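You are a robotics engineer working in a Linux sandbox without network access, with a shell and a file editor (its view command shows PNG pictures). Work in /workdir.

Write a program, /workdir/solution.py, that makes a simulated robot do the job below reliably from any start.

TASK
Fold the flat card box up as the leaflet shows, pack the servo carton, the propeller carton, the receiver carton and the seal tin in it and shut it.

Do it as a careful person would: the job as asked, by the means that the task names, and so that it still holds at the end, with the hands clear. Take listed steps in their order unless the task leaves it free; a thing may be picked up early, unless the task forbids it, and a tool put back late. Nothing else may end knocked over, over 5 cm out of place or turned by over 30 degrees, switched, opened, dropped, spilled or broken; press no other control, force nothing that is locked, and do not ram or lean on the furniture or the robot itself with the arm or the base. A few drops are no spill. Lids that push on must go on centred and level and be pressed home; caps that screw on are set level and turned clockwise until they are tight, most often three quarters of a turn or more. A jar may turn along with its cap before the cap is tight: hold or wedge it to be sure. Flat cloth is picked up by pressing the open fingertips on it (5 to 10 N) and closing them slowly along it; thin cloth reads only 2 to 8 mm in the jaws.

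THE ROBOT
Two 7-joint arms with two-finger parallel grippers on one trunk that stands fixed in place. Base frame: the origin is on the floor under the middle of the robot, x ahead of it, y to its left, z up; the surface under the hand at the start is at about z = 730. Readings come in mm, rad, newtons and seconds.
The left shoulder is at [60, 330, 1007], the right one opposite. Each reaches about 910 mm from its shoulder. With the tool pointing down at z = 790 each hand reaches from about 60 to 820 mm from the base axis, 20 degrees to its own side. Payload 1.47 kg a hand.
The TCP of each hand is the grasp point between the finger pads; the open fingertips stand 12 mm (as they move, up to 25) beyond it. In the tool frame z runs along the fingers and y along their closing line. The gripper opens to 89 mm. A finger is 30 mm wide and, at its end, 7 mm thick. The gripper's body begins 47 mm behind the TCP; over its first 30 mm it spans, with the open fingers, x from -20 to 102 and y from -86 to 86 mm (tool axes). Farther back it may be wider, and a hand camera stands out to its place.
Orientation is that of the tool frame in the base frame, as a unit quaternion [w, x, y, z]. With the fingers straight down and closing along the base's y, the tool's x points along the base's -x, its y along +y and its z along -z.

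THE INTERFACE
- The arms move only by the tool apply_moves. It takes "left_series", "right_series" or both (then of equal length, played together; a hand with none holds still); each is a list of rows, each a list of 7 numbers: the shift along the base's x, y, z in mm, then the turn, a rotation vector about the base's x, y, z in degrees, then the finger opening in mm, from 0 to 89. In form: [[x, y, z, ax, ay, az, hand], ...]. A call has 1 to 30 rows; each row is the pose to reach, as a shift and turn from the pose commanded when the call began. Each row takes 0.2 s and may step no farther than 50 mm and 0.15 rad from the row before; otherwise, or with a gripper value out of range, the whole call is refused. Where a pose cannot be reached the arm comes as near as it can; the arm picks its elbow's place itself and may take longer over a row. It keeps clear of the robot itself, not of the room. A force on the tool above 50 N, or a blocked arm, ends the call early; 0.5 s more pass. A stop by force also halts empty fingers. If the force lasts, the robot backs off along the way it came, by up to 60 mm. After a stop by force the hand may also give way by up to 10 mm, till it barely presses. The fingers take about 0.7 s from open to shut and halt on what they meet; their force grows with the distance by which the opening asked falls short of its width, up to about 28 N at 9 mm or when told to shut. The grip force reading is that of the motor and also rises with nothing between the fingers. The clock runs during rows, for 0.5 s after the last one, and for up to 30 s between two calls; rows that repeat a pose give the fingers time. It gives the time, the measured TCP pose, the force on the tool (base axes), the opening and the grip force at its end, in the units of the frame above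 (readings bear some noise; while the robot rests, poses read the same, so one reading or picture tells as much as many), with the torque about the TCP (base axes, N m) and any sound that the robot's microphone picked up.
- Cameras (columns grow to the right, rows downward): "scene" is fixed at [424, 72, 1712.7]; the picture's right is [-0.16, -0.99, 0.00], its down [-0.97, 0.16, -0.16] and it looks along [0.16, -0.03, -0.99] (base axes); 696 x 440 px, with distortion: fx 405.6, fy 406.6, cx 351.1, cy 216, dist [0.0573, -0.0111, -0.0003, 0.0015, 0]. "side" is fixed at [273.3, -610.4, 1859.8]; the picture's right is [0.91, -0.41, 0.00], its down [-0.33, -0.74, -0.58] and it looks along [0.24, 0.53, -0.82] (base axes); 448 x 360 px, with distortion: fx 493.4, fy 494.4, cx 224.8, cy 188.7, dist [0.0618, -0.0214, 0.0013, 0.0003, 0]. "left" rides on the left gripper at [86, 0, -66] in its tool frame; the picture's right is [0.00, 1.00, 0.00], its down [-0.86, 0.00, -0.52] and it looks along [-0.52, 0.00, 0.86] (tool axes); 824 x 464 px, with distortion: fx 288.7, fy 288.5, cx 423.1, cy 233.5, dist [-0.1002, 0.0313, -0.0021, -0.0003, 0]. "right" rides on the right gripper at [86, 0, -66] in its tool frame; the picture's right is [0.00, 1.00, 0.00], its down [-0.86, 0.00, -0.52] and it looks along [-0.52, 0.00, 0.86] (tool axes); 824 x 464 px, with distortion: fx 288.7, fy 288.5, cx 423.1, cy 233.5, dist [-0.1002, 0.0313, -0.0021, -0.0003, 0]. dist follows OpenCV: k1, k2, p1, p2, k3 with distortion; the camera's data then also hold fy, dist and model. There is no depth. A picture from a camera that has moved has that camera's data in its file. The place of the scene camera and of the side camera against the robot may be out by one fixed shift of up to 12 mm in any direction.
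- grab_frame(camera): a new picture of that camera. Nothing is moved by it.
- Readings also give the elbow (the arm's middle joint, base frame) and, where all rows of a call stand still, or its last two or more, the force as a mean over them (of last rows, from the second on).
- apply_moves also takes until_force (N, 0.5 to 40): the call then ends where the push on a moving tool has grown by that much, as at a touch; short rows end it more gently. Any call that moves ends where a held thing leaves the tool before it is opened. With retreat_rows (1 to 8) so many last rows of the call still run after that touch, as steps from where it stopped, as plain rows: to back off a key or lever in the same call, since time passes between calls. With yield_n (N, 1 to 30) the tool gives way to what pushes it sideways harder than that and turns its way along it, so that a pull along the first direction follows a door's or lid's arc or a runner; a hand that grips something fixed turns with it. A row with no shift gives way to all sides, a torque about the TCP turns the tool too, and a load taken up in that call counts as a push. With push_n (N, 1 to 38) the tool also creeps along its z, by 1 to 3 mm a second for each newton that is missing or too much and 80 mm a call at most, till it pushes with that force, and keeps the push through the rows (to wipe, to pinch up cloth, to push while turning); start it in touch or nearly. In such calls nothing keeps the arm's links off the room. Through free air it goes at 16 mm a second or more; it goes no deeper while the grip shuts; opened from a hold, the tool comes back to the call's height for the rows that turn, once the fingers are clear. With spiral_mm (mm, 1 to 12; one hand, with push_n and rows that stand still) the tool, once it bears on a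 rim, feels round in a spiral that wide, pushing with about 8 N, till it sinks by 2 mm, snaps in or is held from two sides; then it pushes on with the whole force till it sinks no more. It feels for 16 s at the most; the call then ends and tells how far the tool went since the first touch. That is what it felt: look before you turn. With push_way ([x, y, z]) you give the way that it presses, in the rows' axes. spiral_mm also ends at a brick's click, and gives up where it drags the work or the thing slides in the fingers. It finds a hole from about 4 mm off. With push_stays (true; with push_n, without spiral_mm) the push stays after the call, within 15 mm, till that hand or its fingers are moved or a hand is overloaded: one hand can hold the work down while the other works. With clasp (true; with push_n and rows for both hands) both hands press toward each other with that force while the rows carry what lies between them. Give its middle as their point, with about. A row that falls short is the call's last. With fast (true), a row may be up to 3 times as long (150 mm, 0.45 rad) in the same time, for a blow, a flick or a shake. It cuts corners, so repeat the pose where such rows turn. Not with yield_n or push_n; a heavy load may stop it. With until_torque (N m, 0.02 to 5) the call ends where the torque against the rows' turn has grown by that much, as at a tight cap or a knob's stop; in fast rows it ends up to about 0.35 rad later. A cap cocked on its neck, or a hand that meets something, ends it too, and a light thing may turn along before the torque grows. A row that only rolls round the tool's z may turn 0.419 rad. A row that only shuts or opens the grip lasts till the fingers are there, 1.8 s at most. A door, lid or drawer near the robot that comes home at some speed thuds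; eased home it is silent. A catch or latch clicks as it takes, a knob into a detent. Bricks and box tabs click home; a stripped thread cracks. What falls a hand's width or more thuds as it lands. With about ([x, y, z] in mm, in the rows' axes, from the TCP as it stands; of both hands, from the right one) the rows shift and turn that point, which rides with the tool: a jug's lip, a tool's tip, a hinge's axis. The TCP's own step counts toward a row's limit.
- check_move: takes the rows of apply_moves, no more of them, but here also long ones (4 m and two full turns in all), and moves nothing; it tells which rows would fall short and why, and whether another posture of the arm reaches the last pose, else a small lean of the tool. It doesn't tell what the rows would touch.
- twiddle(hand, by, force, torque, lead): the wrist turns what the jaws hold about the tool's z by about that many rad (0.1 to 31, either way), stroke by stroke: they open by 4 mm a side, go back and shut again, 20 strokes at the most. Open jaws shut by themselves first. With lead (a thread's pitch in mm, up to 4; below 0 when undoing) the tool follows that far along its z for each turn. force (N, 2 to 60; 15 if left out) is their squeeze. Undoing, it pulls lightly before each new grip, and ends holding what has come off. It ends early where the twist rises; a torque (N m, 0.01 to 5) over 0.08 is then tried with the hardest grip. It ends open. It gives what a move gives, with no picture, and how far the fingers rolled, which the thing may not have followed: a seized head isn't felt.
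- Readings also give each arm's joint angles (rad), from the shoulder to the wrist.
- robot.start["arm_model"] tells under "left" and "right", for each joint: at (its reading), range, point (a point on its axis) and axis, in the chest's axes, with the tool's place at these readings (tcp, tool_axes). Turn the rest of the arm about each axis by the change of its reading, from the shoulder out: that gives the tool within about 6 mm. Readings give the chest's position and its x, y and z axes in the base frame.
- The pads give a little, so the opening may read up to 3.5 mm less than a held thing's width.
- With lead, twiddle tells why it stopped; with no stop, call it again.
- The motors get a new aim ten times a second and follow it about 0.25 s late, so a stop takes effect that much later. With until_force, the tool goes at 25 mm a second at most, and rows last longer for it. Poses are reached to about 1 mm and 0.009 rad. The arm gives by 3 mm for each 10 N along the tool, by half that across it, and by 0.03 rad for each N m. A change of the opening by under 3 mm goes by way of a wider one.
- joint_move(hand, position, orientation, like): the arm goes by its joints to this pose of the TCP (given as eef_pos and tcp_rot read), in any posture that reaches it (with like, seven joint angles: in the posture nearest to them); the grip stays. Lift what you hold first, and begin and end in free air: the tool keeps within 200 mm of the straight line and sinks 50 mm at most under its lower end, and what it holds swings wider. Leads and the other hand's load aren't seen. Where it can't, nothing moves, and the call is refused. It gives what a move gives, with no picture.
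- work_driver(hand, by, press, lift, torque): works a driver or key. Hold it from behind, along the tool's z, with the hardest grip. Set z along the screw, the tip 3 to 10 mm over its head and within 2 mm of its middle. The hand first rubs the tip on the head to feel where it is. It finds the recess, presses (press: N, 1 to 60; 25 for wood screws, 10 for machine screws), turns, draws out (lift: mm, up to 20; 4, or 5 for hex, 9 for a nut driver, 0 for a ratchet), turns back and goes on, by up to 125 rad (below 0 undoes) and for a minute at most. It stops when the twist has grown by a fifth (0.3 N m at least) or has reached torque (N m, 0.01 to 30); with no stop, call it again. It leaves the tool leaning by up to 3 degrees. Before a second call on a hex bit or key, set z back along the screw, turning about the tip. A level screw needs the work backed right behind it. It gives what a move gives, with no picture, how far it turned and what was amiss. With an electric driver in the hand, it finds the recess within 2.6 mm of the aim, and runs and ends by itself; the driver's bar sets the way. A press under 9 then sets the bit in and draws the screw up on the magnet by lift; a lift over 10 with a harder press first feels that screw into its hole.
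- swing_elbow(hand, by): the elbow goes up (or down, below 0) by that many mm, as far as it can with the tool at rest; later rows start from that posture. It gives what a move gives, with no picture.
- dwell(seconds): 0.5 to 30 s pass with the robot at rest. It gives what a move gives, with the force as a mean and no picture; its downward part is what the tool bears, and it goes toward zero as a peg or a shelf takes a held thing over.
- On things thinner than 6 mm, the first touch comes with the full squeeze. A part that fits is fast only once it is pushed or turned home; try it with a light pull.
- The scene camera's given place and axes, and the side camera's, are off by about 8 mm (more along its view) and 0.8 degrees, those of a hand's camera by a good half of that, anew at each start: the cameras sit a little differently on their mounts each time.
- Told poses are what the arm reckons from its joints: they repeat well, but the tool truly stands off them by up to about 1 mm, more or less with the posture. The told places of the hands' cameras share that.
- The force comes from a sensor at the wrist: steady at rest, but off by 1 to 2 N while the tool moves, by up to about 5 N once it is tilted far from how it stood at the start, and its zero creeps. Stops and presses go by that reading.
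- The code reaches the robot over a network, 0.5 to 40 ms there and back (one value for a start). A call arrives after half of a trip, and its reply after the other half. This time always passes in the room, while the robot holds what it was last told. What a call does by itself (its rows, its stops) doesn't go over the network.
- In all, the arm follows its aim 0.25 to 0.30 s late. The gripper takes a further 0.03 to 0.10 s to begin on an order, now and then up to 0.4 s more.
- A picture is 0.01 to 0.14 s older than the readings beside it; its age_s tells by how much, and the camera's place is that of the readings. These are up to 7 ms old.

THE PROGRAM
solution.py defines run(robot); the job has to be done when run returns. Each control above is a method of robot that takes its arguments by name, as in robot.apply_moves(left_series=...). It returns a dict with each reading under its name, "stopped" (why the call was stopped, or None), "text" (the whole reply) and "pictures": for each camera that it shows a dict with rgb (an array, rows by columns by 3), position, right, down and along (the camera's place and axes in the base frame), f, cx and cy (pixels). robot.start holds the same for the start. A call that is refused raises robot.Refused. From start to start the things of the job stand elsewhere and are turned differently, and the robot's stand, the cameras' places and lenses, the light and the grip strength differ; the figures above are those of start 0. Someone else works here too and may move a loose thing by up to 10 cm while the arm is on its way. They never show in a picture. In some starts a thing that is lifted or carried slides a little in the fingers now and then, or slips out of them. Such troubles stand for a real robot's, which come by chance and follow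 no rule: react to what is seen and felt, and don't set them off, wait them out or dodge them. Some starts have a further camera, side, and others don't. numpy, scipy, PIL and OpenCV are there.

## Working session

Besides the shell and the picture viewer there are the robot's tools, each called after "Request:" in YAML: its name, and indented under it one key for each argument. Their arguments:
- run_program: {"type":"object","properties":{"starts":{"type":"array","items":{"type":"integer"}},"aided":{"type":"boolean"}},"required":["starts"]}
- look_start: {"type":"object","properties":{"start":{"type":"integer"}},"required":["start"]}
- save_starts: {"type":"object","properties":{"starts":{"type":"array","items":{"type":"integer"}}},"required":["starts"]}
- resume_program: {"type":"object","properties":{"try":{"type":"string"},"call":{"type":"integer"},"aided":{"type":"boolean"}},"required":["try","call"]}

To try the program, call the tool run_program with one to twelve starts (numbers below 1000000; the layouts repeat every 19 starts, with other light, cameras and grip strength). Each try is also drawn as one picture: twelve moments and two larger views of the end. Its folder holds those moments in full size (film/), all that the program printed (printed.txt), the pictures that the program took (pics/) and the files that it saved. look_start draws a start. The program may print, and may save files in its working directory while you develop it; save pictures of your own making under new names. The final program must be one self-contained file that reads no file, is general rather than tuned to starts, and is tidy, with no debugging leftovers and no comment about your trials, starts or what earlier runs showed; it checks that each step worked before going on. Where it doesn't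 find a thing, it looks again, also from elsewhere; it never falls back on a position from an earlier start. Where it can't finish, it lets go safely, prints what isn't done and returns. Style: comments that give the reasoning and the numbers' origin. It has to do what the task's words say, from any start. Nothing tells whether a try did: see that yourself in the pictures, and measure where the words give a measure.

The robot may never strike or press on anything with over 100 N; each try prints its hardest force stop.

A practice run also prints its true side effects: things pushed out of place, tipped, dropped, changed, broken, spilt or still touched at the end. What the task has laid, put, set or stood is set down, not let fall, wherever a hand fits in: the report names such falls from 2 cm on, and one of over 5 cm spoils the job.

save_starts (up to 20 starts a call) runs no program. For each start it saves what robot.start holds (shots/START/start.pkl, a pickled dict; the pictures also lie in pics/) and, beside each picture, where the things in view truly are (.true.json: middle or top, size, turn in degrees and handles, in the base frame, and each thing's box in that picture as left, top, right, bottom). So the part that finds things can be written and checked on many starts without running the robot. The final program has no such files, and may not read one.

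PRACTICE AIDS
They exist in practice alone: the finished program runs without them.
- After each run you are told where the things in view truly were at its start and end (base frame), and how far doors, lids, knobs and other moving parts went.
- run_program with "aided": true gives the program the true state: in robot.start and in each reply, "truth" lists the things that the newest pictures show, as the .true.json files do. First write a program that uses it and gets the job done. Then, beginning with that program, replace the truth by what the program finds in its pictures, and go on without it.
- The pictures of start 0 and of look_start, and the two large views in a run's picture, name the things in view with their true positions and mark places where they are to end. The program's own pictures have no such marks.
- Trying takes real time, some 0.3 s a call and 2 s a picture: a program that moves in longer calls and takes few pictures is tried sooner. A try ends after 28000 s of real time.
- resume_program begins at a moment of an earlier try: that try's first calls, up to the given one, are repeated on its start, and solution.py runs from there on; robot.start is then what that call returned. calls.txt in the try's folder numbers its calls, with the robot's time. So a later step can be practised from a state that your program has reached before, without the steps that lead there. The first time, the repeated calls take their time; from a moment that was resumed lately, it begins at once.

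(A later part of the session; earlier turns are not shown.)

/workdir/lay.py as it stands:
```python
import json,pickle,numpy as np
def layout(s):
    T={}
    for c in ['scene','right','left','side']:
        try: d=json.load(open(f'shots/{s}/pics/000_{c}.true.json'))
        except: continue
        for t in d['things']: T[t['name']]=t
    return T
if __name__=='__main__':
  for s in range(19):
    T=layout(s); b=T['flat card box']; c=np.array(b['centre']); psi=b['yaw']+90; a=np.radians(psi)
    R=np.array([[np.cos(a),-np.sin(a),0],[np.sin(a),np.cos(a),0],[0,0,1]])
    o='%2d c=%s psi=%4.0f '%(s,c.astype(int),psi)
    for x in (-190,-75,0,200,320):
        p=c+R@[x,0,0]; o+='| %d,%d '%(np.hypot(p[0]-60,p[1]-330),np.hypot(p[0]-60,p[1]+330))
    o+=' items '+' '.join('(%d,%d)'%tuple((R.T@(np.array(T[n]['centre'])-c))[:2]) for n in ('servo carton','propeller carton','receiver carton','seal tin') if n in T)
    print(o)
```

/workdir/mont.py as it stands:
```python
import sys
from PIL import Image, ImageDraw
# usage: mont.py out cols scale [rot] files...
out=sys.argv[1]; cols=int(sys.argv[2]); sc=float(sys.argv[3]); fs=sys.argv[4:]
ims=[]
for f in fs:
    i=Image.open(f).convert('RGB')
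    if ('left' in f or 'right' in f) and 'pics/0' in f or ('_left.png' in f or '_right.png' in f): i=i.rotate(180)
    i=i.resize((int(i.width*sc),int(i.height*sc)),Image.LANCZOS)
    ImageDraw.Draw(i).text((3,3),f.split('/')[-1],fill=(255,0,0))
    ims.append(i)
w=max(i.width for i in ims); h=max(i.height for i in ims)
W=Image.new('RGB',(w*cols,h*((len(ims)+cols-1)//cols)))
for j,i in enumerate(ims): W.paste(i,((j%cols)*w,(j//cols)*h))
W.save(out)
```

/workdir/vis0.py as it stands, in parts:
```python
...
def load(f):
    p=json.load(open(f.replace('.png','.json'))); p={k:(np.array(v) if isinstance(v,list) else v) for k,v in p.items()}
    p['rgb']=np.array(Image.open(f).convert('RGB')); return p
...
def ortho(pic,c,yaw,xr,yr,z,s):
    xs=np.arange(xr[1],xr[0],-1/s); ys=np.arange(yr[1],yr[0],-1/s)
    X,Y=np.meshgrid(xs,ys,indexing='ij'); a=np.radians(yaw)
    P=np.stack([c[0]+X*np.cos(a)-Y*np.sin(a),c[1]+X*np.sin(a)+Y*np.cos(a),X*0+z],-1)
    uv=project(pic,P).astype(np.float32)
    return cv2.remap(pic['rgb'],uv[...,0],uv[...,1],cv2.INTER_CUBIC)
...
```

View /tmp/m1.png

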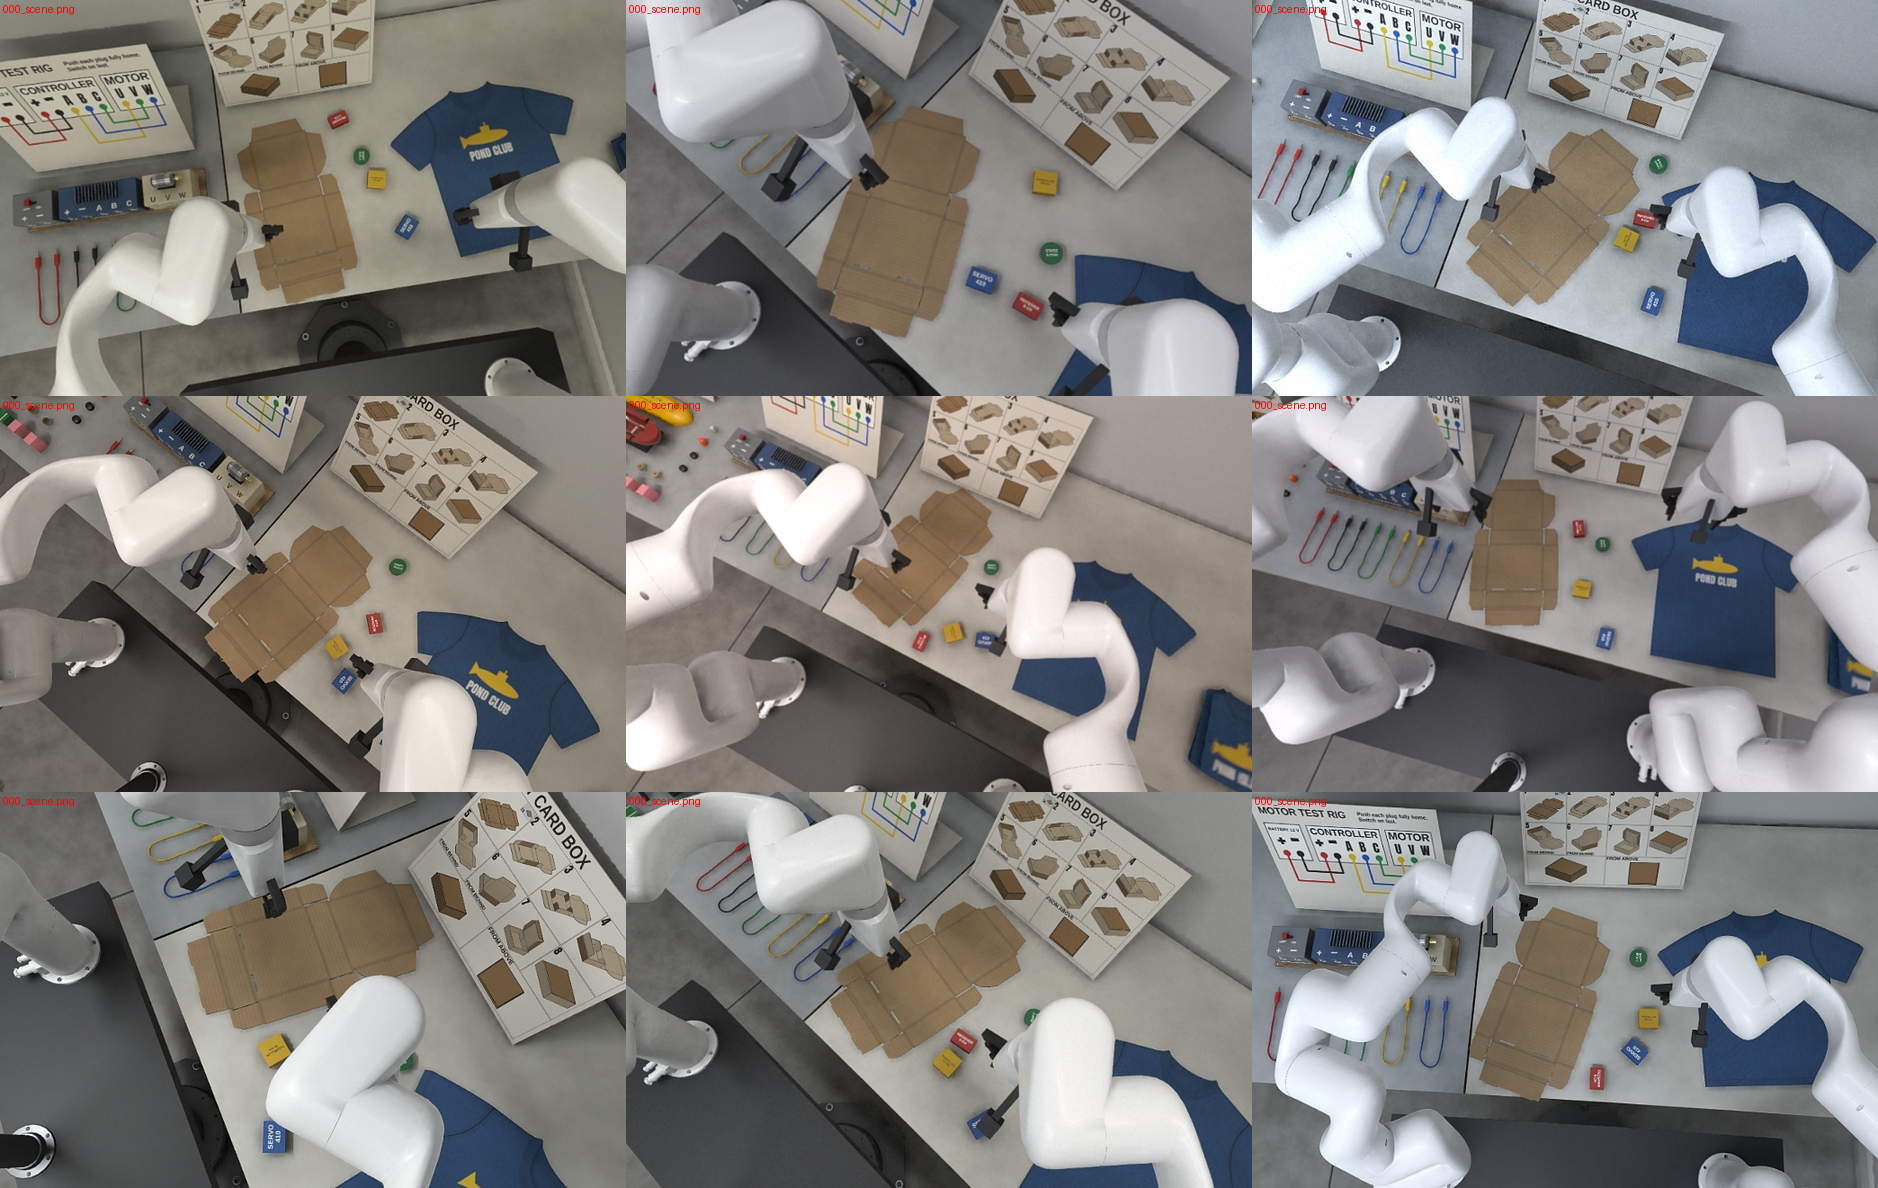

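View /tmp/m2.png

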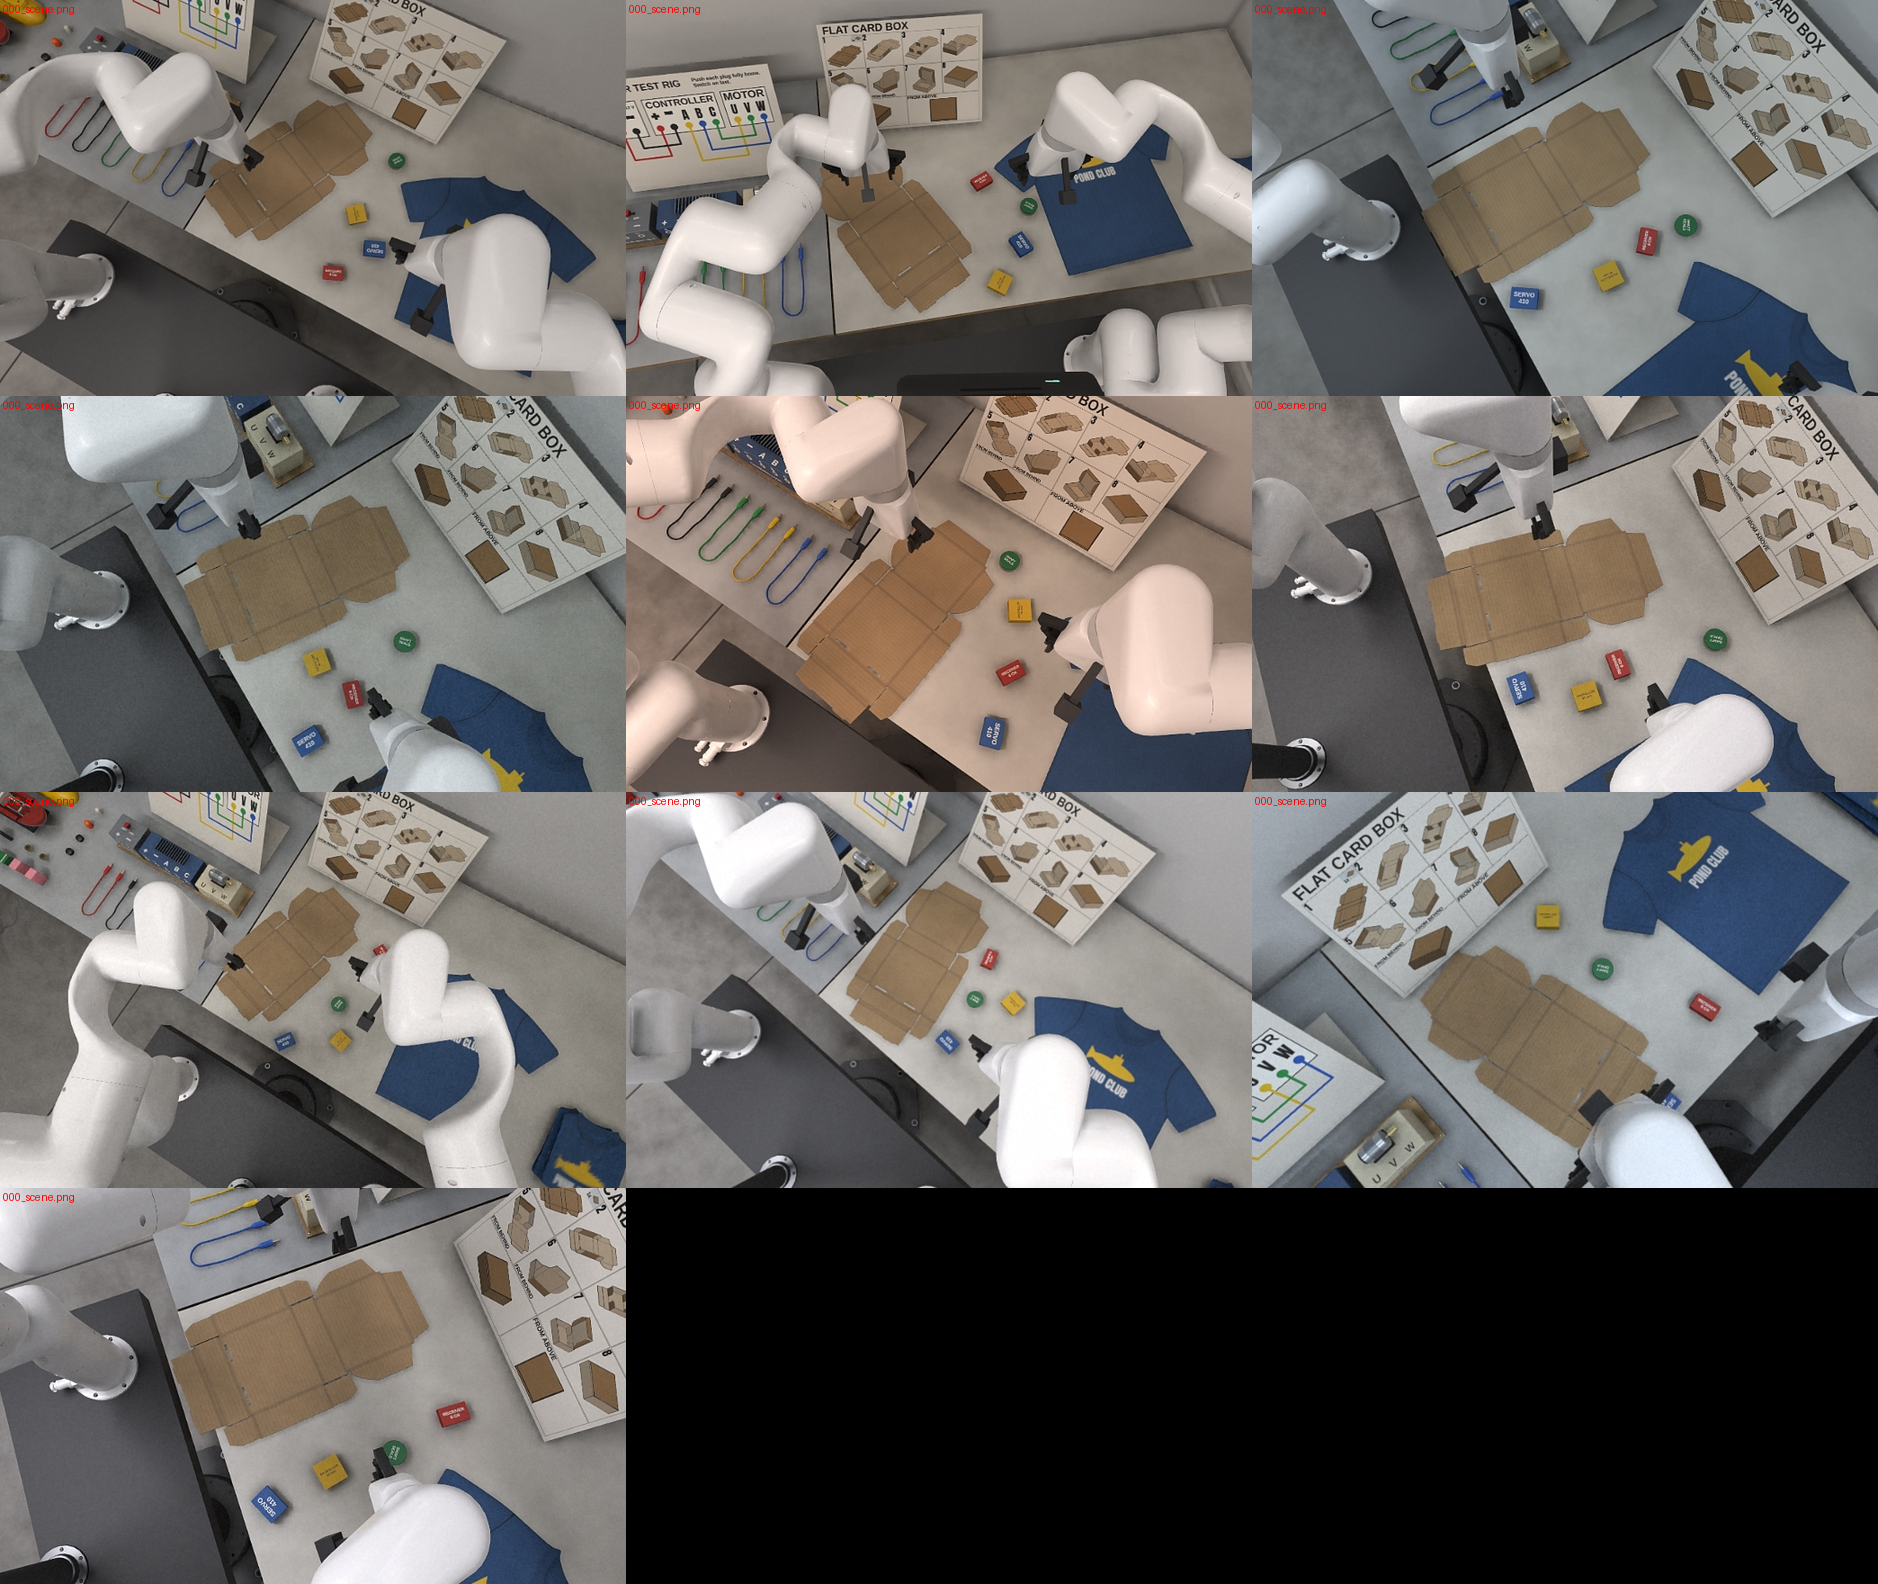

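```bash
cd /workdir && ls runs/*/pics | head -120 | tr '\n' ' '; python3 mont.py /tmp/m1.png 3 0.7 shots/{0,1,2,10,11,13}/pics/000_left.png shots/{0,1,2,10,11,13}/pics/000_right.png
```

```text
runs/002_start0/pics: 000_left.json 000_left.png 000_right.json 000_right.png 000_scene.json 000_scene.png 000_side.json 000_side.png 002_left.json 002_left.png 004_left.json 004_left.png 007_left.json 007_left.png 009_left.json 009_left.png 011_left.json 011_left.png 015_left.json 015_left.png 018_left.json 018_left.png 020_left.json 020_left.png 022_left.json 022_left.png  runs/003_start0/pics: 000_left.json 000_left.png 000_right.json 000_right.png 000_scene.json 000_scene.png 000_side.json 000_side.png 008_left.json 008_left.png 010_left.json 010_left.png 013_left.json 013_left.png 015_left.json 015_left.png 017_left.json 017_left.png 020_left.json 020_left.png 024_side.json 024_side.png 025_scene.json 025_scene.png  runs/004_start0/pics: 000_left.json 000_left.png 000_right.json 000_right.png 000_scene.json 000_scene.png 000_side.json 000_side.png 013_left.json 013_left.png 026_left.json 026_left.png 027_right.json 027_right.png 053_left.json 053_left.png 054_right.json 054_right.png  runs/005_start0/pics: 000_left.json 000_left.png 000_right.json 000_right.png 000_scene.json 000_scene.png 000_side.json 000_side.png 013_left.json 013_left.png 026_left.json 026_left.png 027_right.json 027_right.png 053_left.json 053_left.png 054_right.json 054_right.png  runs/006_start0/pics: 000_left.json 000_left.png 000_right.json 000_right.png 000_scene.json 000_scene.png 000_side.json 000_side.png 014_left.json 014_left.png 026_left.json 026_left.png 027_right.json 027_right.png 053_left.json 053_left.png 054_right.json 054_right.png  runs/007_start0/pics: 000_left.json 000_left.png 000_right.json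 000_right.png 000_scene.json 
```

View /tmp/m1.png

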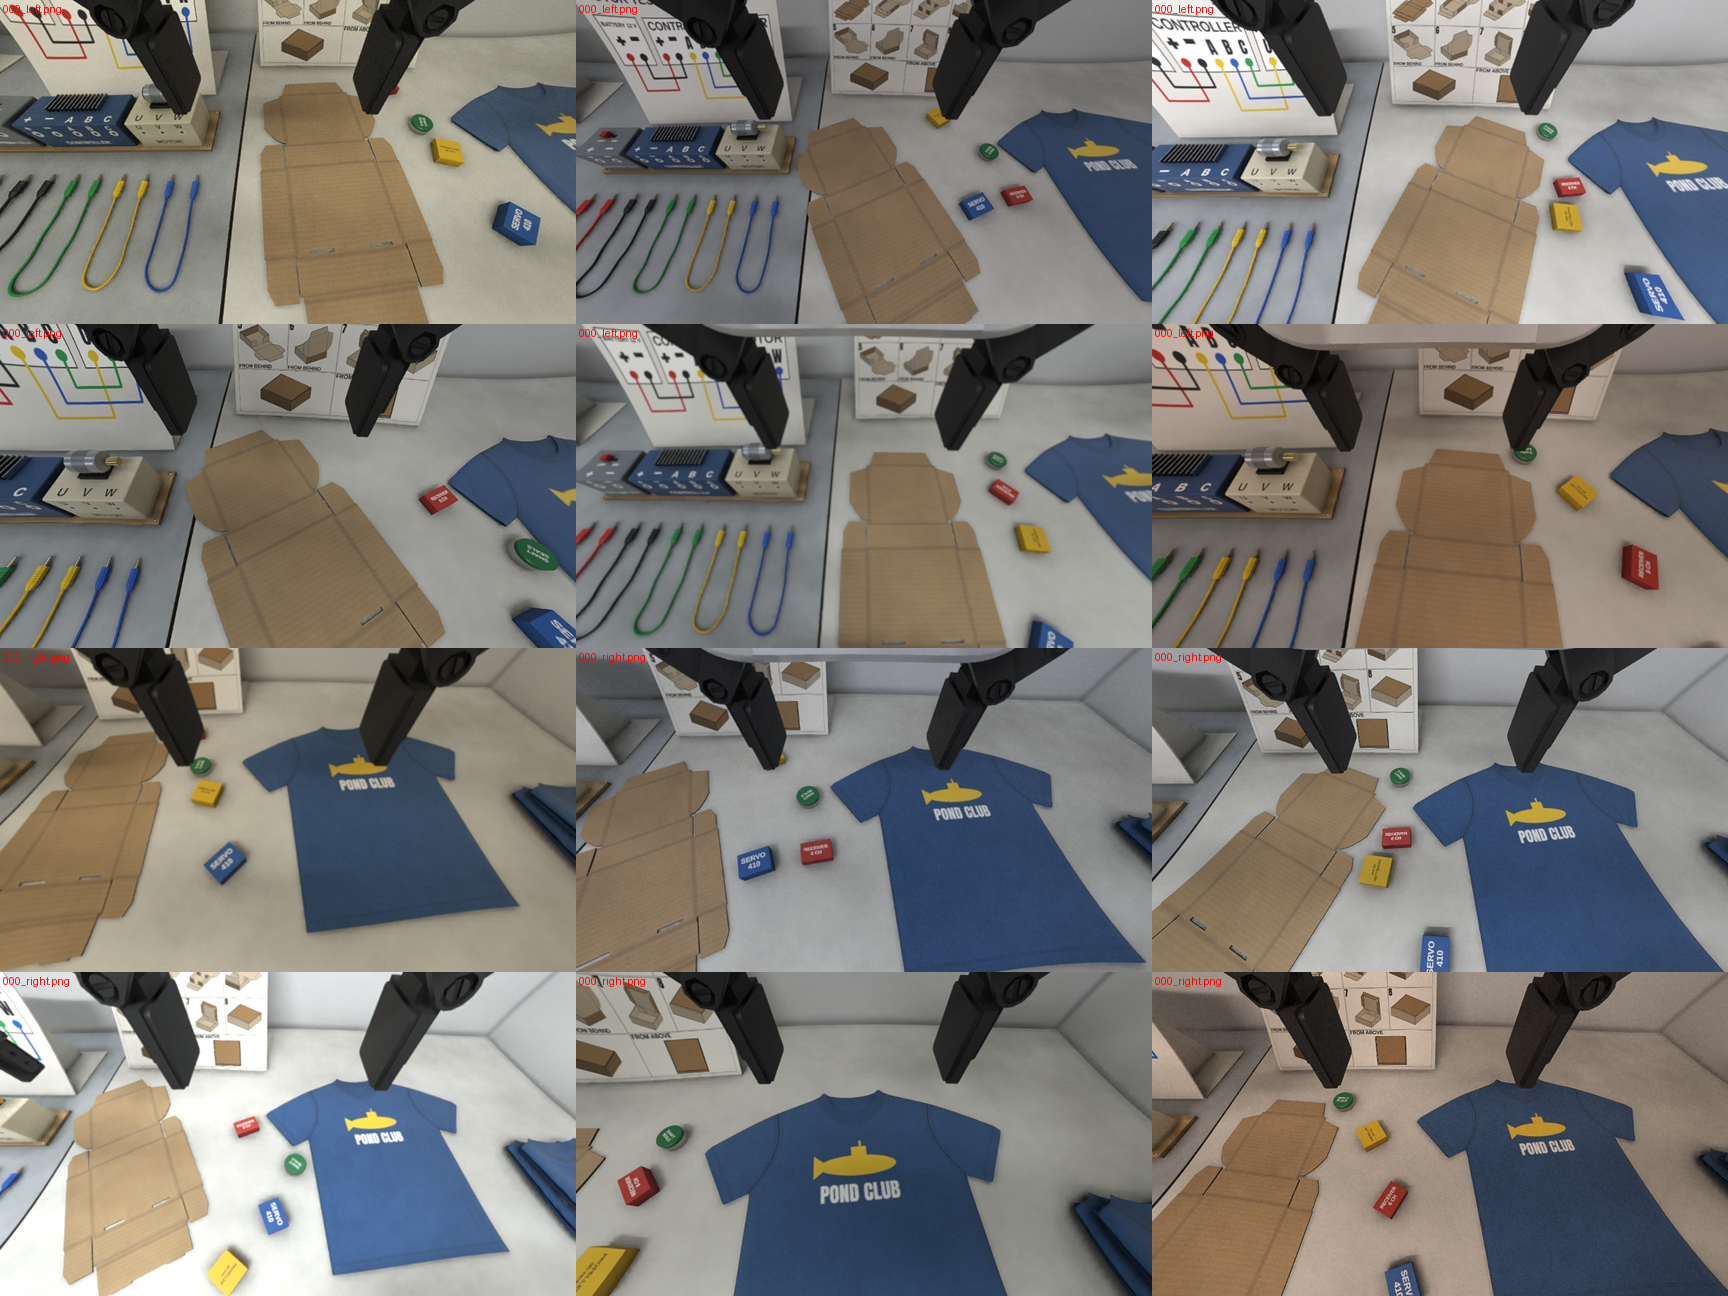

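```bash
cd /workdir && grep -h "STOP\|short" runs/*/printed.txt | cut -c1-260 | sort | uniq -c | sort -rn | head -20; head -12 runs/027_start0/calls.txt | cut -c1-250; tail -3 runs/033_start0/calls.txt | cut -c1-200; ls runs/033_start0 runs/033_start0/pics; grep -h "row's line" -r runs/*/printed.txt runs/*/calls.txt | head -3 | cut -c1-500; python3 -c "
import pickle;d=pickle.load(open('shots/3/start.pkl','rb'));print(d.keys());print(d['text'][:1500])"
```

```text
      8 STOP stopped in row 7 (left hand): the force on the tool changed 
      8 STOP stopped in row 4 (left hand): the held thing left the tool; the commanded pose is now the measured one
      7 STOP stopped in row 4 (right hand): the held thing left the tool; the commanded pose is now the measured one
      4 STOP stopped in row 9 (right hand): the force on the tool changed
      2 STOP stopped in row 6 (left hand): the force on the tool changed 
      1 left hand would fall short: row 23, 24, 25, 26, 27, 28, 29 (row 23: the arm would meet the other arm; short by 9.0 mm and 0.0 rad; no clear posture reaches the last pose from here; it does with the tool turned by [-0.367, -0.367, 0.0] rad about the base axes)
      1 left hand out of reach, approached as far as the arm can: row 6 (row 6: the arm would meet the other arm; short by 19.0 mm and 0.0 rad)
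      1 dict_keys(['stopped', 'text', 'left hand would fall short', 'truth', 'pictures'])
      1 STOPPED stopped in row 9 (right hand): the force on the tool changed by as much as was asked; the commanded pose now lies on the row's line, as far along as the tool got
      1 STOPPED stopped in row 7 (left hand): the force on the tool changed by as much as was asked; the commanded pose now lies on the row's line, as far along as the tool got
      1 STOP stopped in row 9 (left hand): the force on the tool passed its limit at 58 N (the readings are from after the stop); the
      1 STOP stopped in row 9 (left hand): the force on the tool passed its limit at 56 N (the readings are from after the stop); the
      1 STOP stopped in row 9 (left hand): the force on the tool passed its limit at 50 N (the readings are from after the stop); the
      1 STOP stopped in row 8 (left hand): the force on the tool changed 
      1 STOP stopped in row 5 (right hand): the held thing left the tool; the commanded pose is now the measured one
      1 STOP stopped in row 5 (left hand): the force on the tool changed 
      1 STOP stopped in row 4 (left hand): the force on the tool passed its limit at 55 N (the readings are from after the stop); the
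      1 STOP stopped in row 3 (left hand): the force on the tool passed its limit at 59 N (the readings are from after the stop); the
      1 STOP stopped in row 3 (left hand): the force on the tool passed i
      1 STOP stopped in row 20 (right hand): the force on the tool passed its limit at 50 N (the readings are from after the stop); t
1 1.4 s apply_moves
2 6.8 s joint_move
3 12.5 s joint_move
4 14.3 s apply_moves
5 15.6 s apply_moves
6 17.5 s apply_moves
7 18.3 s apply_moves
8 19.9 s apply_moves
9 21.6 s apply_moves
10 23.0 s apply_moves
11 25.2 s apply_moves
12 26.4 s apply_moves
242 747.6 s dwell
243 747.6 s grab_frame
244 747.7 s grab_frame
runs/033_start0:
calls.txt
film
film.png
pics
printed.txt
solution.py

runs/033_start0/pics:
297_left.json
297_left.png
298_right.json
298_right.png
STOPPED stopped in row 7 (left hand): the force on the tool changed by as much as was asked; the commanded pose now lies on the row's line, as far along as the tool got
STOPPED stopped in row 9 (right hand): the force on the tool changed by as much as was asked; the commanded pose now lies on the row's line, as far along as the tool got
dict_keys(['stopped', 'text', 't', 'left_eef_pos', 'left_tcp_rot', 'left_contact_force', 'left_moment', 'left_gripper_width', 'left_finger_force', 'left_joint angles', 'left_elbow', 'right_eef_pos', 'right_tcp_rot', 'right_contact_force', 'right_moment', 'right_gripper_width', 'right_finger_force', 'right_joint angles', 'right_elbow', 'chest position', 'chest axes', 'pictures', 'arm_model'])
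t: 0.0
left_eef_pos: [446.6, 122.1, 1014.9]
left_tcp_rot: [0.0, -0.001, 1.0, 0.0]
left_contact_force: [0.0, 0.0, 0.0]
left_moment: [0.0, 0.0, 0.0]
left_gripper_width: 88.9
left_finger_force: 0.0
left_joint angles: [0.71, -0.131, -0.204, 2.044, -0.028, 1.227, -2.623]
left_elbow: [75.8, 329.9, 1304.0]
right_eef_pos: [423.5, -256.4, 1070.8]
right_tcp_rot: [-0.001, -0.001, 1.0, 0.0]
right_contact_force: [0.0, 0.0, 0.0]
right_moment: [0.0, 0.0, 0.0]
right_gripper_width: 88.9
right_finger_force: 0.0
right_joint angles: [1.442, -0.7, -0.878, 2.072, -0.518, 1.567, -2.442]
right_elbow: [78.9, -497.0, 1252.9]
chest position: [0.1, -0.1, 1007.0]
chest axes: [[1.0, 0.0004, 0.0], [-0.0004, 1.0, 0.0], [0.0, 0.0, 1.0]]
```

```bash
cd /workdir && for r in 019 020 021 022 023 024 025 027; do echo == $r; ls runs/${r}_start0 | tr '\n' ' '; head -c 1800 runs/${r}_start0/printed.txt; done | cut -c1-220 | head -150
```

```text
== 019
calls.txt film film.png pics printed.txt solution.py table [-202.9   14.4    0.4] [0.  0.2 0. ] [515, 117, 731] 5.0 t0 RS=75 LS=75 RFE=82 LFE=82
edge [-193.3   15.     0.3] [-4.8 -0.6  1.7] [516, 117, 731] 5.0 t0 RS=75 LS=75 LFE=82 RFE=82
in [-192.4   15.1    0.2] [-5.7 -0.2  1.5] [516, 117, 731] 5.0 t0 RS=75 LS=75 LFE=82 RFE=82
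arc [-188.3   15.1   25.1] [-5.1 -0.2  0. ] [518, 117, 731] 5.0 t0 IW=5 WT=6 RS=75 LS=75 FW=8 LFE=82 RFE=82
roll [-187.7   15.5   19. ] [-4.2  0.5  0.4] [518, 116, 731] 5.0 t0 IW=6 WT=6 RS=75 LS=75 FW=8 LFE=82 RFE=82
yaw [-186.9   13.6   17.8] [-9.5 -1.8  1.4] [520, 116, 731] 5.0 t0 IW=6 WT=7 RS=75 LS=75 FW=6 LFE=82 RFE=82
arc 12 [-184.7   12.3   26.7] [-2.1  1.3 -0.6] [520, 116, 731] 5.0 t0 IW=6 WT=7 RS=75 LS=75 FW=11 LFE=82 RFE=82
arc 18 [-177.4   11.9   41.9] [-4.5  0.3  0.3] [520, 116, 731] 5.0 t0 IW=10 WT=11 RS=75 LS=75 FW=17 LFE=82 RFE=82
arc 24 [-166.5   11.9   56.7] [-6.2 -0.8  2.5] [520, 116, 731] 5.0 t0 IW=14 WT=15 RS=75 LS=75 FW=24 LFE=82 RFE=82
arc 30 [-151.3   11.9   66.4] [-3.6 -0.2  1.6] [520, 116, 731] 5.0 t0 IW=14 WT=33 RS=75 LS=75 FW=25 LFE=82 RFE=82
arc 36 [-134.6   11.9   73.5] [-2.7  0.1  1.5] [521, 116, 731] 5.0 t0 IW=14 WT=45 FW=30 RS=75 LS=75 LFE=82 RFE=82
arc 42 [-118.7   11.9   76.5] [-3.   0.4  1.6] [521, 116, 731] 5.0 t0 IW=13 WT=58 FW=35 RS=75 LS=75 LFE=82 RFE=82
arc 48 [-102.6   11.6   76.5] [-2.3  0.5  2. ] [521, 116, 731] 5.0 t0 IW=12 WT=69 FW=42 LFE=82 RS=75 LS=75 RFE=82
rel [-215.3   13.6   76.1] [ 0.2 -0.3 -0.1] [521, 116, 731] 5.0 t0 RS=75 LS=75 IW=1 WT=33 RFE=82 LFE=82 FW=18
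pre [-213.    -0.4   27.6] [0.2 0.4 0.2] [521, 116, 731] 5.0 t0 IW=1 RS=75 LS=75 WT=33 RFE=82 LFE=82 FW=18
(25, 16) [-179.     0.    33.3] [-0.1  0.2  0.2] [521, 116, 731] 5.0 t0 IW=1 WT=34 RS=75 LS=75 FW=18 RFE=82 LFE=82
(45, 25) [-154.7    0.3   61.4] [-0.5  0.5  0. ] [521, 116, 731] 5.0 == 020
calls.txt film film.png pics printed.txt solution.py start [-68.2   2.3  21.4] [3.8 2.2 3.2] [521, 116, 731] 5.0 t0 WT=98 IW=52 FW=88 LFE=90 RFE=90 RS=90 LS=90
a [-66.5  -0.8  21.5] [2.5 0.8 1.8] [521, 116, 731] 5.0 t0 WT=97 IW=52 FW=88 RFE=90 LFE=90 RS=90 LS=90
(22, 20.9, 3.3) [-68.7  -1.   20.5] [3.3 1.7 0.7] [521, 116, 731] 5.0 t0 WT=97 IW=61 FW=89 RFE=90 LFE=90 RS=90 LS=90
(19, 20.9, 3.2) [-68.9  -1.1  20.5] [4.2 1.5 0.2] [521, 116, 731] 5.0 t0 WT=97 IW=61 FW=89 RFE=90 LFE=90 RS=90 LS=90
(16, 20.4, 10.8) [-69.6  -1.4  20.7] [7.2 2.9 0. ] [520, 115, 731] 5.0 t0 WT=96 IW=63 FW=89 RFE=90 LFE=90 RS=90 LS=90
(13, 20.0, 15.7) [-69.8  -1.5  20.9] [7.2 1.3 0. ] [520, 115, 731] 5.0 t0 WT=95 IW=65 FW=89 RFE=90 LFE=90 RS=90 LS=90
(10, 18.8, 27.0) [-70.6  -1.6  20.8] [8.1 2.2 0.1] [520, 115, 731] 5.0 t0 WT=90 IW=72 FW=89 RFE=90 LFE=90 RS=90 LS=90
(17.6, 23.0) [-71.4  -1.3  21.5] [6.5 0.7 0.3] [520, 115, 731] 5.0 t0 WT=84 IW=81 FW=89 RFE=90 LFE=90 RS=90 LS=90
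['stopped', 'text', 't', 'left_eef_pos', 'left_tcp_rot', 'left_contact_force', 'left_mean force', 'left_still pressing with', 'left_moment', 'left_gripper_width', 'left_finger_force', 'left_joint angles', 'left_elbow', '
(16.0, 19.4) [-72.3  -1.6  21.8] [ 5.3  1.1 -1.8] [520, 115, 731] 5.0 t0 WT=79 IW=88 FW=89 RFE=90 LFE=90 RS=89 LS=89
(9.2, 18.1) [-75.1  -2.3  22.5] [ 3.7  0.5 -3.1] [519, 115, 731] 5.0 t0 WT=71 IW=109 FW=90 RFE=90 LFE=90 RS=88 LS=88
(9.2, 17.9) [-75.1  -2.3  22.6] [ 3.9  1.  -5.7] [519, 115, 732] 5.0 t0 WT=71 IW=109 FW=90 RFE=90 LFE=90 RS=88 LS=88
(9.2, 17.2) [-75.2  -2.2  23.3] [ 4.5  == 021
calls.txt film film.png pics printed.txt solution.py start [-73.1  -1.2  22.4] [ 3.7  0.5 -3.1] [519, 115, 731] 5.0 t0 WT=71 IW=109 FW=90 RFE=90 LFE=90 RS=88 LS=88
(9.2, 17.4) [-73.1  -1.2  22.4] [ 2.  -1.5 -0.4] [519, 115, 731] 5.0 t0 WT=71 IW=109 FW=90 RFE=90 LFE=90 RS=88 LS=88
(8, 9.7, 3.3) [-73.2  -0.4  22.2] [ 2.3 -0.7 -0.3] [519, 115, 731] 5.0 t0 WT=76 IW=105 FW=90 LFE=90 RFE=90 RS=88 LS=88
["right joints allow a turn about the tool's z of: [1.222, -5.934]"]
(11, 11.6, 0.8) [-73.6   0.4  22.3] [ 1.8  0.3 -0.5] [519, 115, 731] 5.0 t0 WT=77 IW=102 FW=90 LFE=90 RFE=90 RS=89 LS=89
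["right joints allow a turn about the tool's z of: [1.222, -5.934]"]
(14, 13.6, 0.0) [-74.2   0.   22.2] [ 0.2  0.2 -0.1] [519, 115, 731] 5.0 t0 WT=77 IW=102 FW=90 LFE=90 RFE=90 RS=89 LS=89
["right joints allow a turn about the tool's z of: [1.222, -5.934]"]
(25, 24.8, 0.1) [-74.6  -0.1  22.4] [-0.1  0.1 -0.1] [519, 115, 731] 5.0 t0 WT=77 IW=102 FW=90 LFE=90 RFE=90 RS=89 LS=89
["right joints allow a turn about the tool's z of: [1.222, -5.934]"]
up [-85.8   1.8  71.4] [-0.1 -0.   0.4] [519, 115, 731] 5.0 t0 WT=77 FW=90 IW=102 LFE=90 RS=89 LS=89 RFE=90
STOP stopped in row 4 (left hand): the held thing left the tool; the commanded pose is now the measured one
end [517, 116, 731] 5.0 t0 WT=78 IW=102 FW=90 RFE=90 RS=89 LS=89
== 022
calls.txt film film.png pics printed.txt solution.py jmove left [ 0.   0.  -0.2] [0.005, -0.286, -0.007, 2.241, 0.0, 1.189, 0.003] None
jmove left [ 0.5 -0.2  0. ] [0.005, 0.222, -0.007, 1.669, 0.003, 1.255, 0.0] None
jmove left [ 0.  -0.7  0.4] [0.415, 0.251, 0.019, 1.573, -0.005, 1.318, 0.438] None
jmove left [-0.8 -0.2  0.1] [-0.284, -0.354, 0.155, 3.051, -0.384, -0.367, 0.3] None
jmove left [-0.5 -0.6 -0.1] [0.703, 0.7, -0.356, 1.468, -0.497, 1.37, 2.154] None
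Traceback (most recent call last):
  File "solution.py", line 159, in run
    A.jmove('left',(700,150,900),tool(90,0,-45),[0,0.1,0,1.9,0,1.1,1.5]); robot.grab_frame(camera='left')
    ~~~~~~~^^^^^^^^^^^^^^^^^^^^^^^^^^^^^^^^^^^^^^^^^^^^^^^^^^^^^^^^^^^^^
  File "solution.py", line 51, in jmove
    s.last=s.r.joint_move(hand=h,position=[float(v) for v in p],orientation=matq(R),like=[float(v) for v in like])
           ~~~~~~~~~~~~~~^^^^^^^^^^^^^^^^^^^^^^^^^^^^^^^^^^^^^^^^^^^^^^^^^^^^^^^^^^^^^^^^^^^^^^^^^^^^^^^^^^^^^^^^^
Refused: it found no way there; nothing moved
== 023
calls.txt film film.png pics printed.txt solution.py seat [-71.1   0.4  51.3] [-1.6 -4.1 11.3] [518, 116, 731] 5.0 t0 WT=81 IW=98 FW=90 click, click
["right joints allow a turn about the tool's z of: [1.222, -5.934]", 'heard: click, click']
seated [-73.1   0.   69.5] [-0.1  0.2  0. ] [517, 117, 732] 5.0 t0 WT=81 IW=98 FW=90
pinch [-73.    0.   15.5] [-0.1  0.2  0.1] [517, 117, 732] 5.0 t0 WT=82 IW=99 FW=90
drag [-182.5    0.3   15.7] [-0.1  0.2 -0. ] [408, 108, 732] 5.0 t0 WT=82 IW=99 FW=90
press [-0.9  1.8 10.5] [-4.6  2.2 21.6]
in [-85.6 -45.8  32.4] [-6.7 -1.4  2.4] [412, 107, 732] 5.0 t0 WT=82 FW=90 IW=97
15 [-69.8 -45.4  71. ] [-6.7 -2.4  2.8] [414, 107, 752] 5.0 t15 WT=82 FW=90 LID=1 IW=97 BW=14
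30 [-43.6 -45.1 105.2] [-5.  -1.8  3.7] [422, 108, 770] 5.0 t30 WT=82 FW=90 IW=97 BW=30
45 [-11.5 -44.8 132.2] [-3.2 -1.2  3.3] [434, 109, 787] 5.0 t45 WT=82 FW=90 IW=97 LID=1 BW=44
60 [ 26.6 -44.8 149.9] [-2.3 -0.8  4.2] [451, 110, 798] 5.0 t61 FW=90 WT=82 IW=97 BW=61
75 [ 67.9 -44.4 157.9] [-1.   0.2  5. ] [470, 112, 806] 5.0 t76 FW=90 IW=97 WT=82 BW=76
90 [108.5 -44.3 155.8] [-1.  -0.   6.3] [490, 114, 808] 5.0 t91 FW=90 IW=97 WT=82 BW=91
set [-56.8 -44.7 131.4] [-0.4  0.1  0.4] [430, 108, 781] 5.0 t40 FW=90 WT=82 IW=97 BW=40
edge 0.3 1.6 [ 205.1 -135.3    0.3] [-2.7 -6.6  2.7] [430, 108, 781] 5.0 t40 BW=40
in [ 205.3 -135.2    0.3] [ -5.3 -11.4   5.9] [430, 108, 781] 5.0 t40 BW=40
s1 [ 207.3 -129.7   19.6] [ -2.  -13.6   1.8] [431, 108, 781] 6.0 t40 RW=29 LW=1 BW=40
rel [ 204.5 -146.1   34.7] [-0.2  0.2  0.1] [431, 108, 781] 6.0 t40 LW=1 RW=9 BW=40
s2 [ 205.6 -121.5   25.1] [-2.9 -9.2  3.7] [431, 107, 781] 6.0 t40 RW=49 LW=1 BW=40
over [205.7 -56.9  11.1] [-0.1 -3.2  2.7] [431, 107, 781] 6.0 t40 RW=161 LW=1 BW=40
set [ 204.8 -111.1   29.1] [ 0.   0.2 -0.1] [431, 108, 781] 6.0 t40 RW=98 LW=1 BW=40
== 024
calls.txt film film.png pics printed.txt solution.py [413.9 105.  730. ] 6.0
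press [-2.6 -3.7  7.8] [-6.6 -6.5 20.1]
both [431, 108, 781] 6.0 t40 RW=98 LW=1 BW=40
STOP stopped in row 4 (left hand): the held thing left the tool; the commanded pose is now the measured one
swap [432, 108, 781] 6.0 t40 RW=98 LW=1 BW=40
edge -0.1 0.6 [193.4 134.3  -0.3] [-2.1  3.7  3.1] [432, 108, 781] 6.0 t40 RW=98 LW=1 BW=40
in [193.8 134.2  -0.2] [-2.6  9.4  4.5] [432, 108, 781] 5.0 t40 RW=98 LW=1 BW=40
s1 [194.6 127.6  21.7] [ 0.4 10.9  3. ] [433, 109, 781] 5.0 t40 RW=98 LW=34 BW=40
rel [193.4 144.7  35. ] [ 0.4 -1.   0.5] [433, 109, 781] 5.0 t40 RW=98 LW=12 BW=40
s2 [193.2 121.   23.9] [-0.8  6.6  2.4] [433, 109, 781] 5.0 t40 RW=98 LW=50 BW=40
over [194.6  56.6  11.1] [1.4 2.3 2.9] [433, 109, 781] 5.0 t40 LW=160 RW=98 BW=40
set [193.2 111.   29.8] [ 0.7 -1.6  0.2] [433, 109, 781] 5.0 t40 RW=98 LW=97 BW=40
edge -0.1 1.5 [323.7  -8.2   2.9] [12.1 -2.4  0.3] [433, 109, 781] 6.0 t40 RW=98 FL=4 BW=40 LW=97
in [323.1  -7.    5.2] [16.1 -1.1  0.8] [432, 108, 781] 6.0 t40 RW=98 FL=7 BW=40 LW=97
s1 [311.9  -6.4  28.5] [10.9 -0.5  4.2] [432, 108, 781] 6.0 t40 RW=98 FL=44 BW=40 LW=97
rel [332.5  -8.9  33.9] [ 0.9 -1.3  0.6] [432, 108, 781] 6.0 t40 RW=98 FL=18 BW=40 LW=97
s2 [303.8  -9.3  23.1] [ 4.1 -1.7 -0.3] [432, 108, 781] 6.0 t40 RW=98 FL=61 BW=40 LW=97
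over [250.8  41.   18.4] [ 7.9 -0.4 14. ] [432, 108, 781] 6.0 t40 RW=98 FL=143 LW=97 BW=40
set [297.2  40.5  28.9] [ 1.  -1.1  0.2] [433, 108, 781] 6.0 t40 RW=98 FL=86 BW=40 LW=97
5 [184.5 -35.2   8.6] [ 0.4 -0.6  7.6] [432, 108, 780] 6.0 t40 RW=98 FL=86 BW=40 LW=97
STOP stopped in row 4 (right hand): the held thing left the tool; the commanded pose is now the measured one
15 [180.5 -35.4   9.5] [-0.1 -0.3  1.2] [432, 108, 780] 6.0 t40 RW=98 BW=40 FL=86 LW=97
25 [171.9 -34.   68.5] [ 0.2 -0.2 -0.== 025
calls.txt film film.png pics printed.txt solution.py press [-2.1 -3.7  7.5] [-6.2 -6.8 20.4]
STOP stopped in row 4 (left hand): the held thing left the tool; the commanded pose is now the measured one
over [185.2  56.1  10.8] [0.4 1.6 3.1] [433, 109, 781] 5.0 t40 LW=161 RW=98 BW=40
set [184.4 110.2  29.2] [ 1.1 -1.6 -0.2] [433, 110, 781] 5.0 t40 RW=98 LW=98 BW=40
over [243.1  39.4   7.5] [ 3.1 -1.3  2.7] [433, 109, 781] 6.0 t40 RW=98 FL=170 LW=98 BW=40
set [297.8  39.2  30. ] [ 0.6 -0.4  1.8] [433, 109, 781] 6.0 t40 RW=98 FL=68 BW=40 LW=97
STOP stopped in row 4 (right hand): the held thing left the tool; the commanded pose is now the measured one
pinch [25.1 83.5 73.4] [ 1.  -0.9  1. ] [434, 107, 780] 3.0 t39 BW=39 LW=97
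30 [13.3 83.2 64. ] [ 1.1 -1.   0.4] [427, 106, 769] 4.0 t29 BW=39 LW=97 RW=95
20 [ 3.2 83.3 51.9] [ 1.3 -0.3  0.8] [421, 106, 757] 4.0 t19 BW=39 LW=97 RW=95
10 [-4.2 83.4 38.5] [ 0.8 -1.   0.6] [419, 106, 744] 4.0 t9 BW=39 LW=97 RW=95
0 [-8.9 83.7 24.6] [ 0.9 -1.2  5.6] [418, 106, 733] 4.0 t1 BW=39 RW=95 LW=97
down [-37.2  82.9  98.9] [ 0.8 -1.3  0.5] [418, 107, 731] 4.0 t0 RW=95 BW=39 LW=97
down [418, 107, 731] 4.0 t0 LS=90 LBE=86 RW=95 BW=39 RS=89 RBE=88 LW=97
pinch [-75.3 -34.6  21.4] [ 0.3 -0.2  0.4] [416, 107, 732] 4.0 t0 FL=84 RS=89 LW=97 LS=90 RBE=88 RW=95 BW=39 LBE=86
(40, 0) [236.3  34.  103.1] [ 1.1 -1.2  0.7] [416, 107, 732] 4.0 t0 FL=84 RS=89 LW=97 RW=95 LS=90 RBE=88 BW=40 LBE=86
(60, 5) [173.8  34.2 150.5] [ 0.9 -0.9  0.7] [415, 107, 732] 4.0 t0 FL=84 RS=89 LID=2 LW=97 RW=95 LS=90 RBE=88 BW=62 LBE=88
(80, 10) [ 97.4  34.3 169.9] [ 1.2 -1.   0.6] [415, 107, 732] 4.0 t0 FL=84 LID=5 RS=89 LW=97 RW=95 LS=90 RBE=89 BW=83 LBE=89
(88, 20) [ 51.   34.4 162.9] [ 1.9 -0.8  0.7] [416, 107, 732] 4.0 t0 FL=84 LID=16 LW=97 RS=89 RW=95 LS=90 RBE=90 BW=90 LBE=90
(88, 32) [ 25.9  34.2 152.9] [ 2.1 -0.9  0.6]== 027
calls.txt film film.png pics printed.txt solution.py servo carton 40.0 27.7 [-0.1  0.1  0.2]
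weight [-0.4  0.1  0. ]
touch -0.3827719105487404
put [-27.4  32.5  99.8] [ 0.1  0.3 -0.3] [418, 107, 731] 4.0 t0 LS=90 RS=89 BW=39 LW=97
propeller carton 47.2 27.5 [-0.1  0.2  0.4]
weight [-0.5  0.1  0.2]
touch 0.1568487858376102
put [ 30.9  35.4 100.2] [-0.1  0.1  0. ] [418, 107, 731] 4.0 t0 LS=90 BW=39 LW=97
seal tin 44.4 27.7 [-0.2  0.2  0.2]
weight [-0.5  0.1  0. ]
touch -0.23275825703012742
put [ 30.6 -34.7  99.8] [ 0.2  0.1 -0.2] [418, 107, 731] 4.0 t0 RS=89 BW=39 RW=95 LS=90
stop [-83.9 -34.   24.9] [0.1 0.1 0.2] [422, 108, 731] 5.0 t0 FL=87 LID=-1 RS=89 RW=95 LW=97
(40, 0) [238.1  -4.3  97.6] [ 3.2 -1.1  2.3] [421, 108, 731] 5.0 t0 FL=98 RS=89 RW=95 LW=97
(60, 5) [175.4  -4.1 144.6] [ 1.5 -1.3  0.9] [421, 108, 731] 5.0 t0 FL=103 LID=2 RS=89 RW=95 LW=97
(80, 10) [ 98.8  -4.3 163.6] [ 1.6 -1.   0.8] [421, 108, 731] 5.0 t0 FL=103 LID=6 LW=97 RW=95 RS=89
(88, 20) [ 55.6  -4.3 156.9] [ 2.5 -0.8  1. ] [421, 108, 732] 5.0 t0 FL=103 LID=17 LW=97 RW=95 RS=89
```

```bash
mkdir -p /workdir/src && cd /workdir && cat > /tmp/col.py <<'E'
import sys; sys.path.insert(0,'/workdir')
from vis0 import *; from lay import layout
np.set_printoptions(precision=2,suppress=True,linewidth=200)
for s in range(19):
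    T=layout(s); o='%2d '%s
    for cam in ('right','scene'):
        p=load(f'shots/{s}/pics/000_{cam}.png')
        O=ortho(p,(0,0),0,(250,800),(-250,300),730,0.25).reshape(-1,3).astype(float)
        O=O[(O.max(1)<253)&(O.min(1)>20)]; m=O.min(1); w=np.median(O[(m>np.percentile(m,65))&(m<np.percentile(m,90))],0)
        def col(c,r,z):
            a=ortho(p,c,0,(-r,r),(-r,r),z,1).reshape(-1,3)/w; a=a[np.argsort(a[:,0]/a[:,2])[:len(a)//2]]; a=np.median(a,0); return np.array([np.log(a[0]/a[1]),np.log(a[2]/a[1]),a[1]])
        sh=[t for n,t in T.items() if 'shirt' in n.lower()]
        c=sh[0].get('centre')
        o+=' | %s w%s servo %s shirt %s'%(cam,w.astype(int),col(T['servo carton']['centre'],14,750),col((c[0]-100,c[1]+60),14,731))
    print(o)
print([n for n in T])
E
python3 /tmp/col.py
```

```text
Traceback (most recent call last):
  File "/tmp/col.py", line 13, in <module>
    c=sh[0].get('centre')
      ~~^^^
IndexError: list index out of range
```

```bash
cd /workdir && python3 -c "
from lay import layout
T=layout(2)
for n,t in T.items():
    if 'flat card' not in n: print(n,{k:v for k,v in t.items() if k in('centre','size','corners','yaw','top')})
"
```

```text
servo carton {'centre': [343.0, -259.0, 740.0], 'size': [54.0, 40.0, 20.0], 'yaw': -4.0}
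propeller carton {'centre': [467.0, -161.0, 739.0], 'size': [48.0, 48.0, 19.0], 'yaw': 172.0}
receiver carton {'centre': [529.0, -191.0, 739.0], 'size': [52.0, 34.0, 18.0], 'yaw': -86.0}
seal tin {'centre': [675.0, -186.0, 739.0], 'size': [45.0, 45.0, 19.0], 'yaw': 40.0}
```

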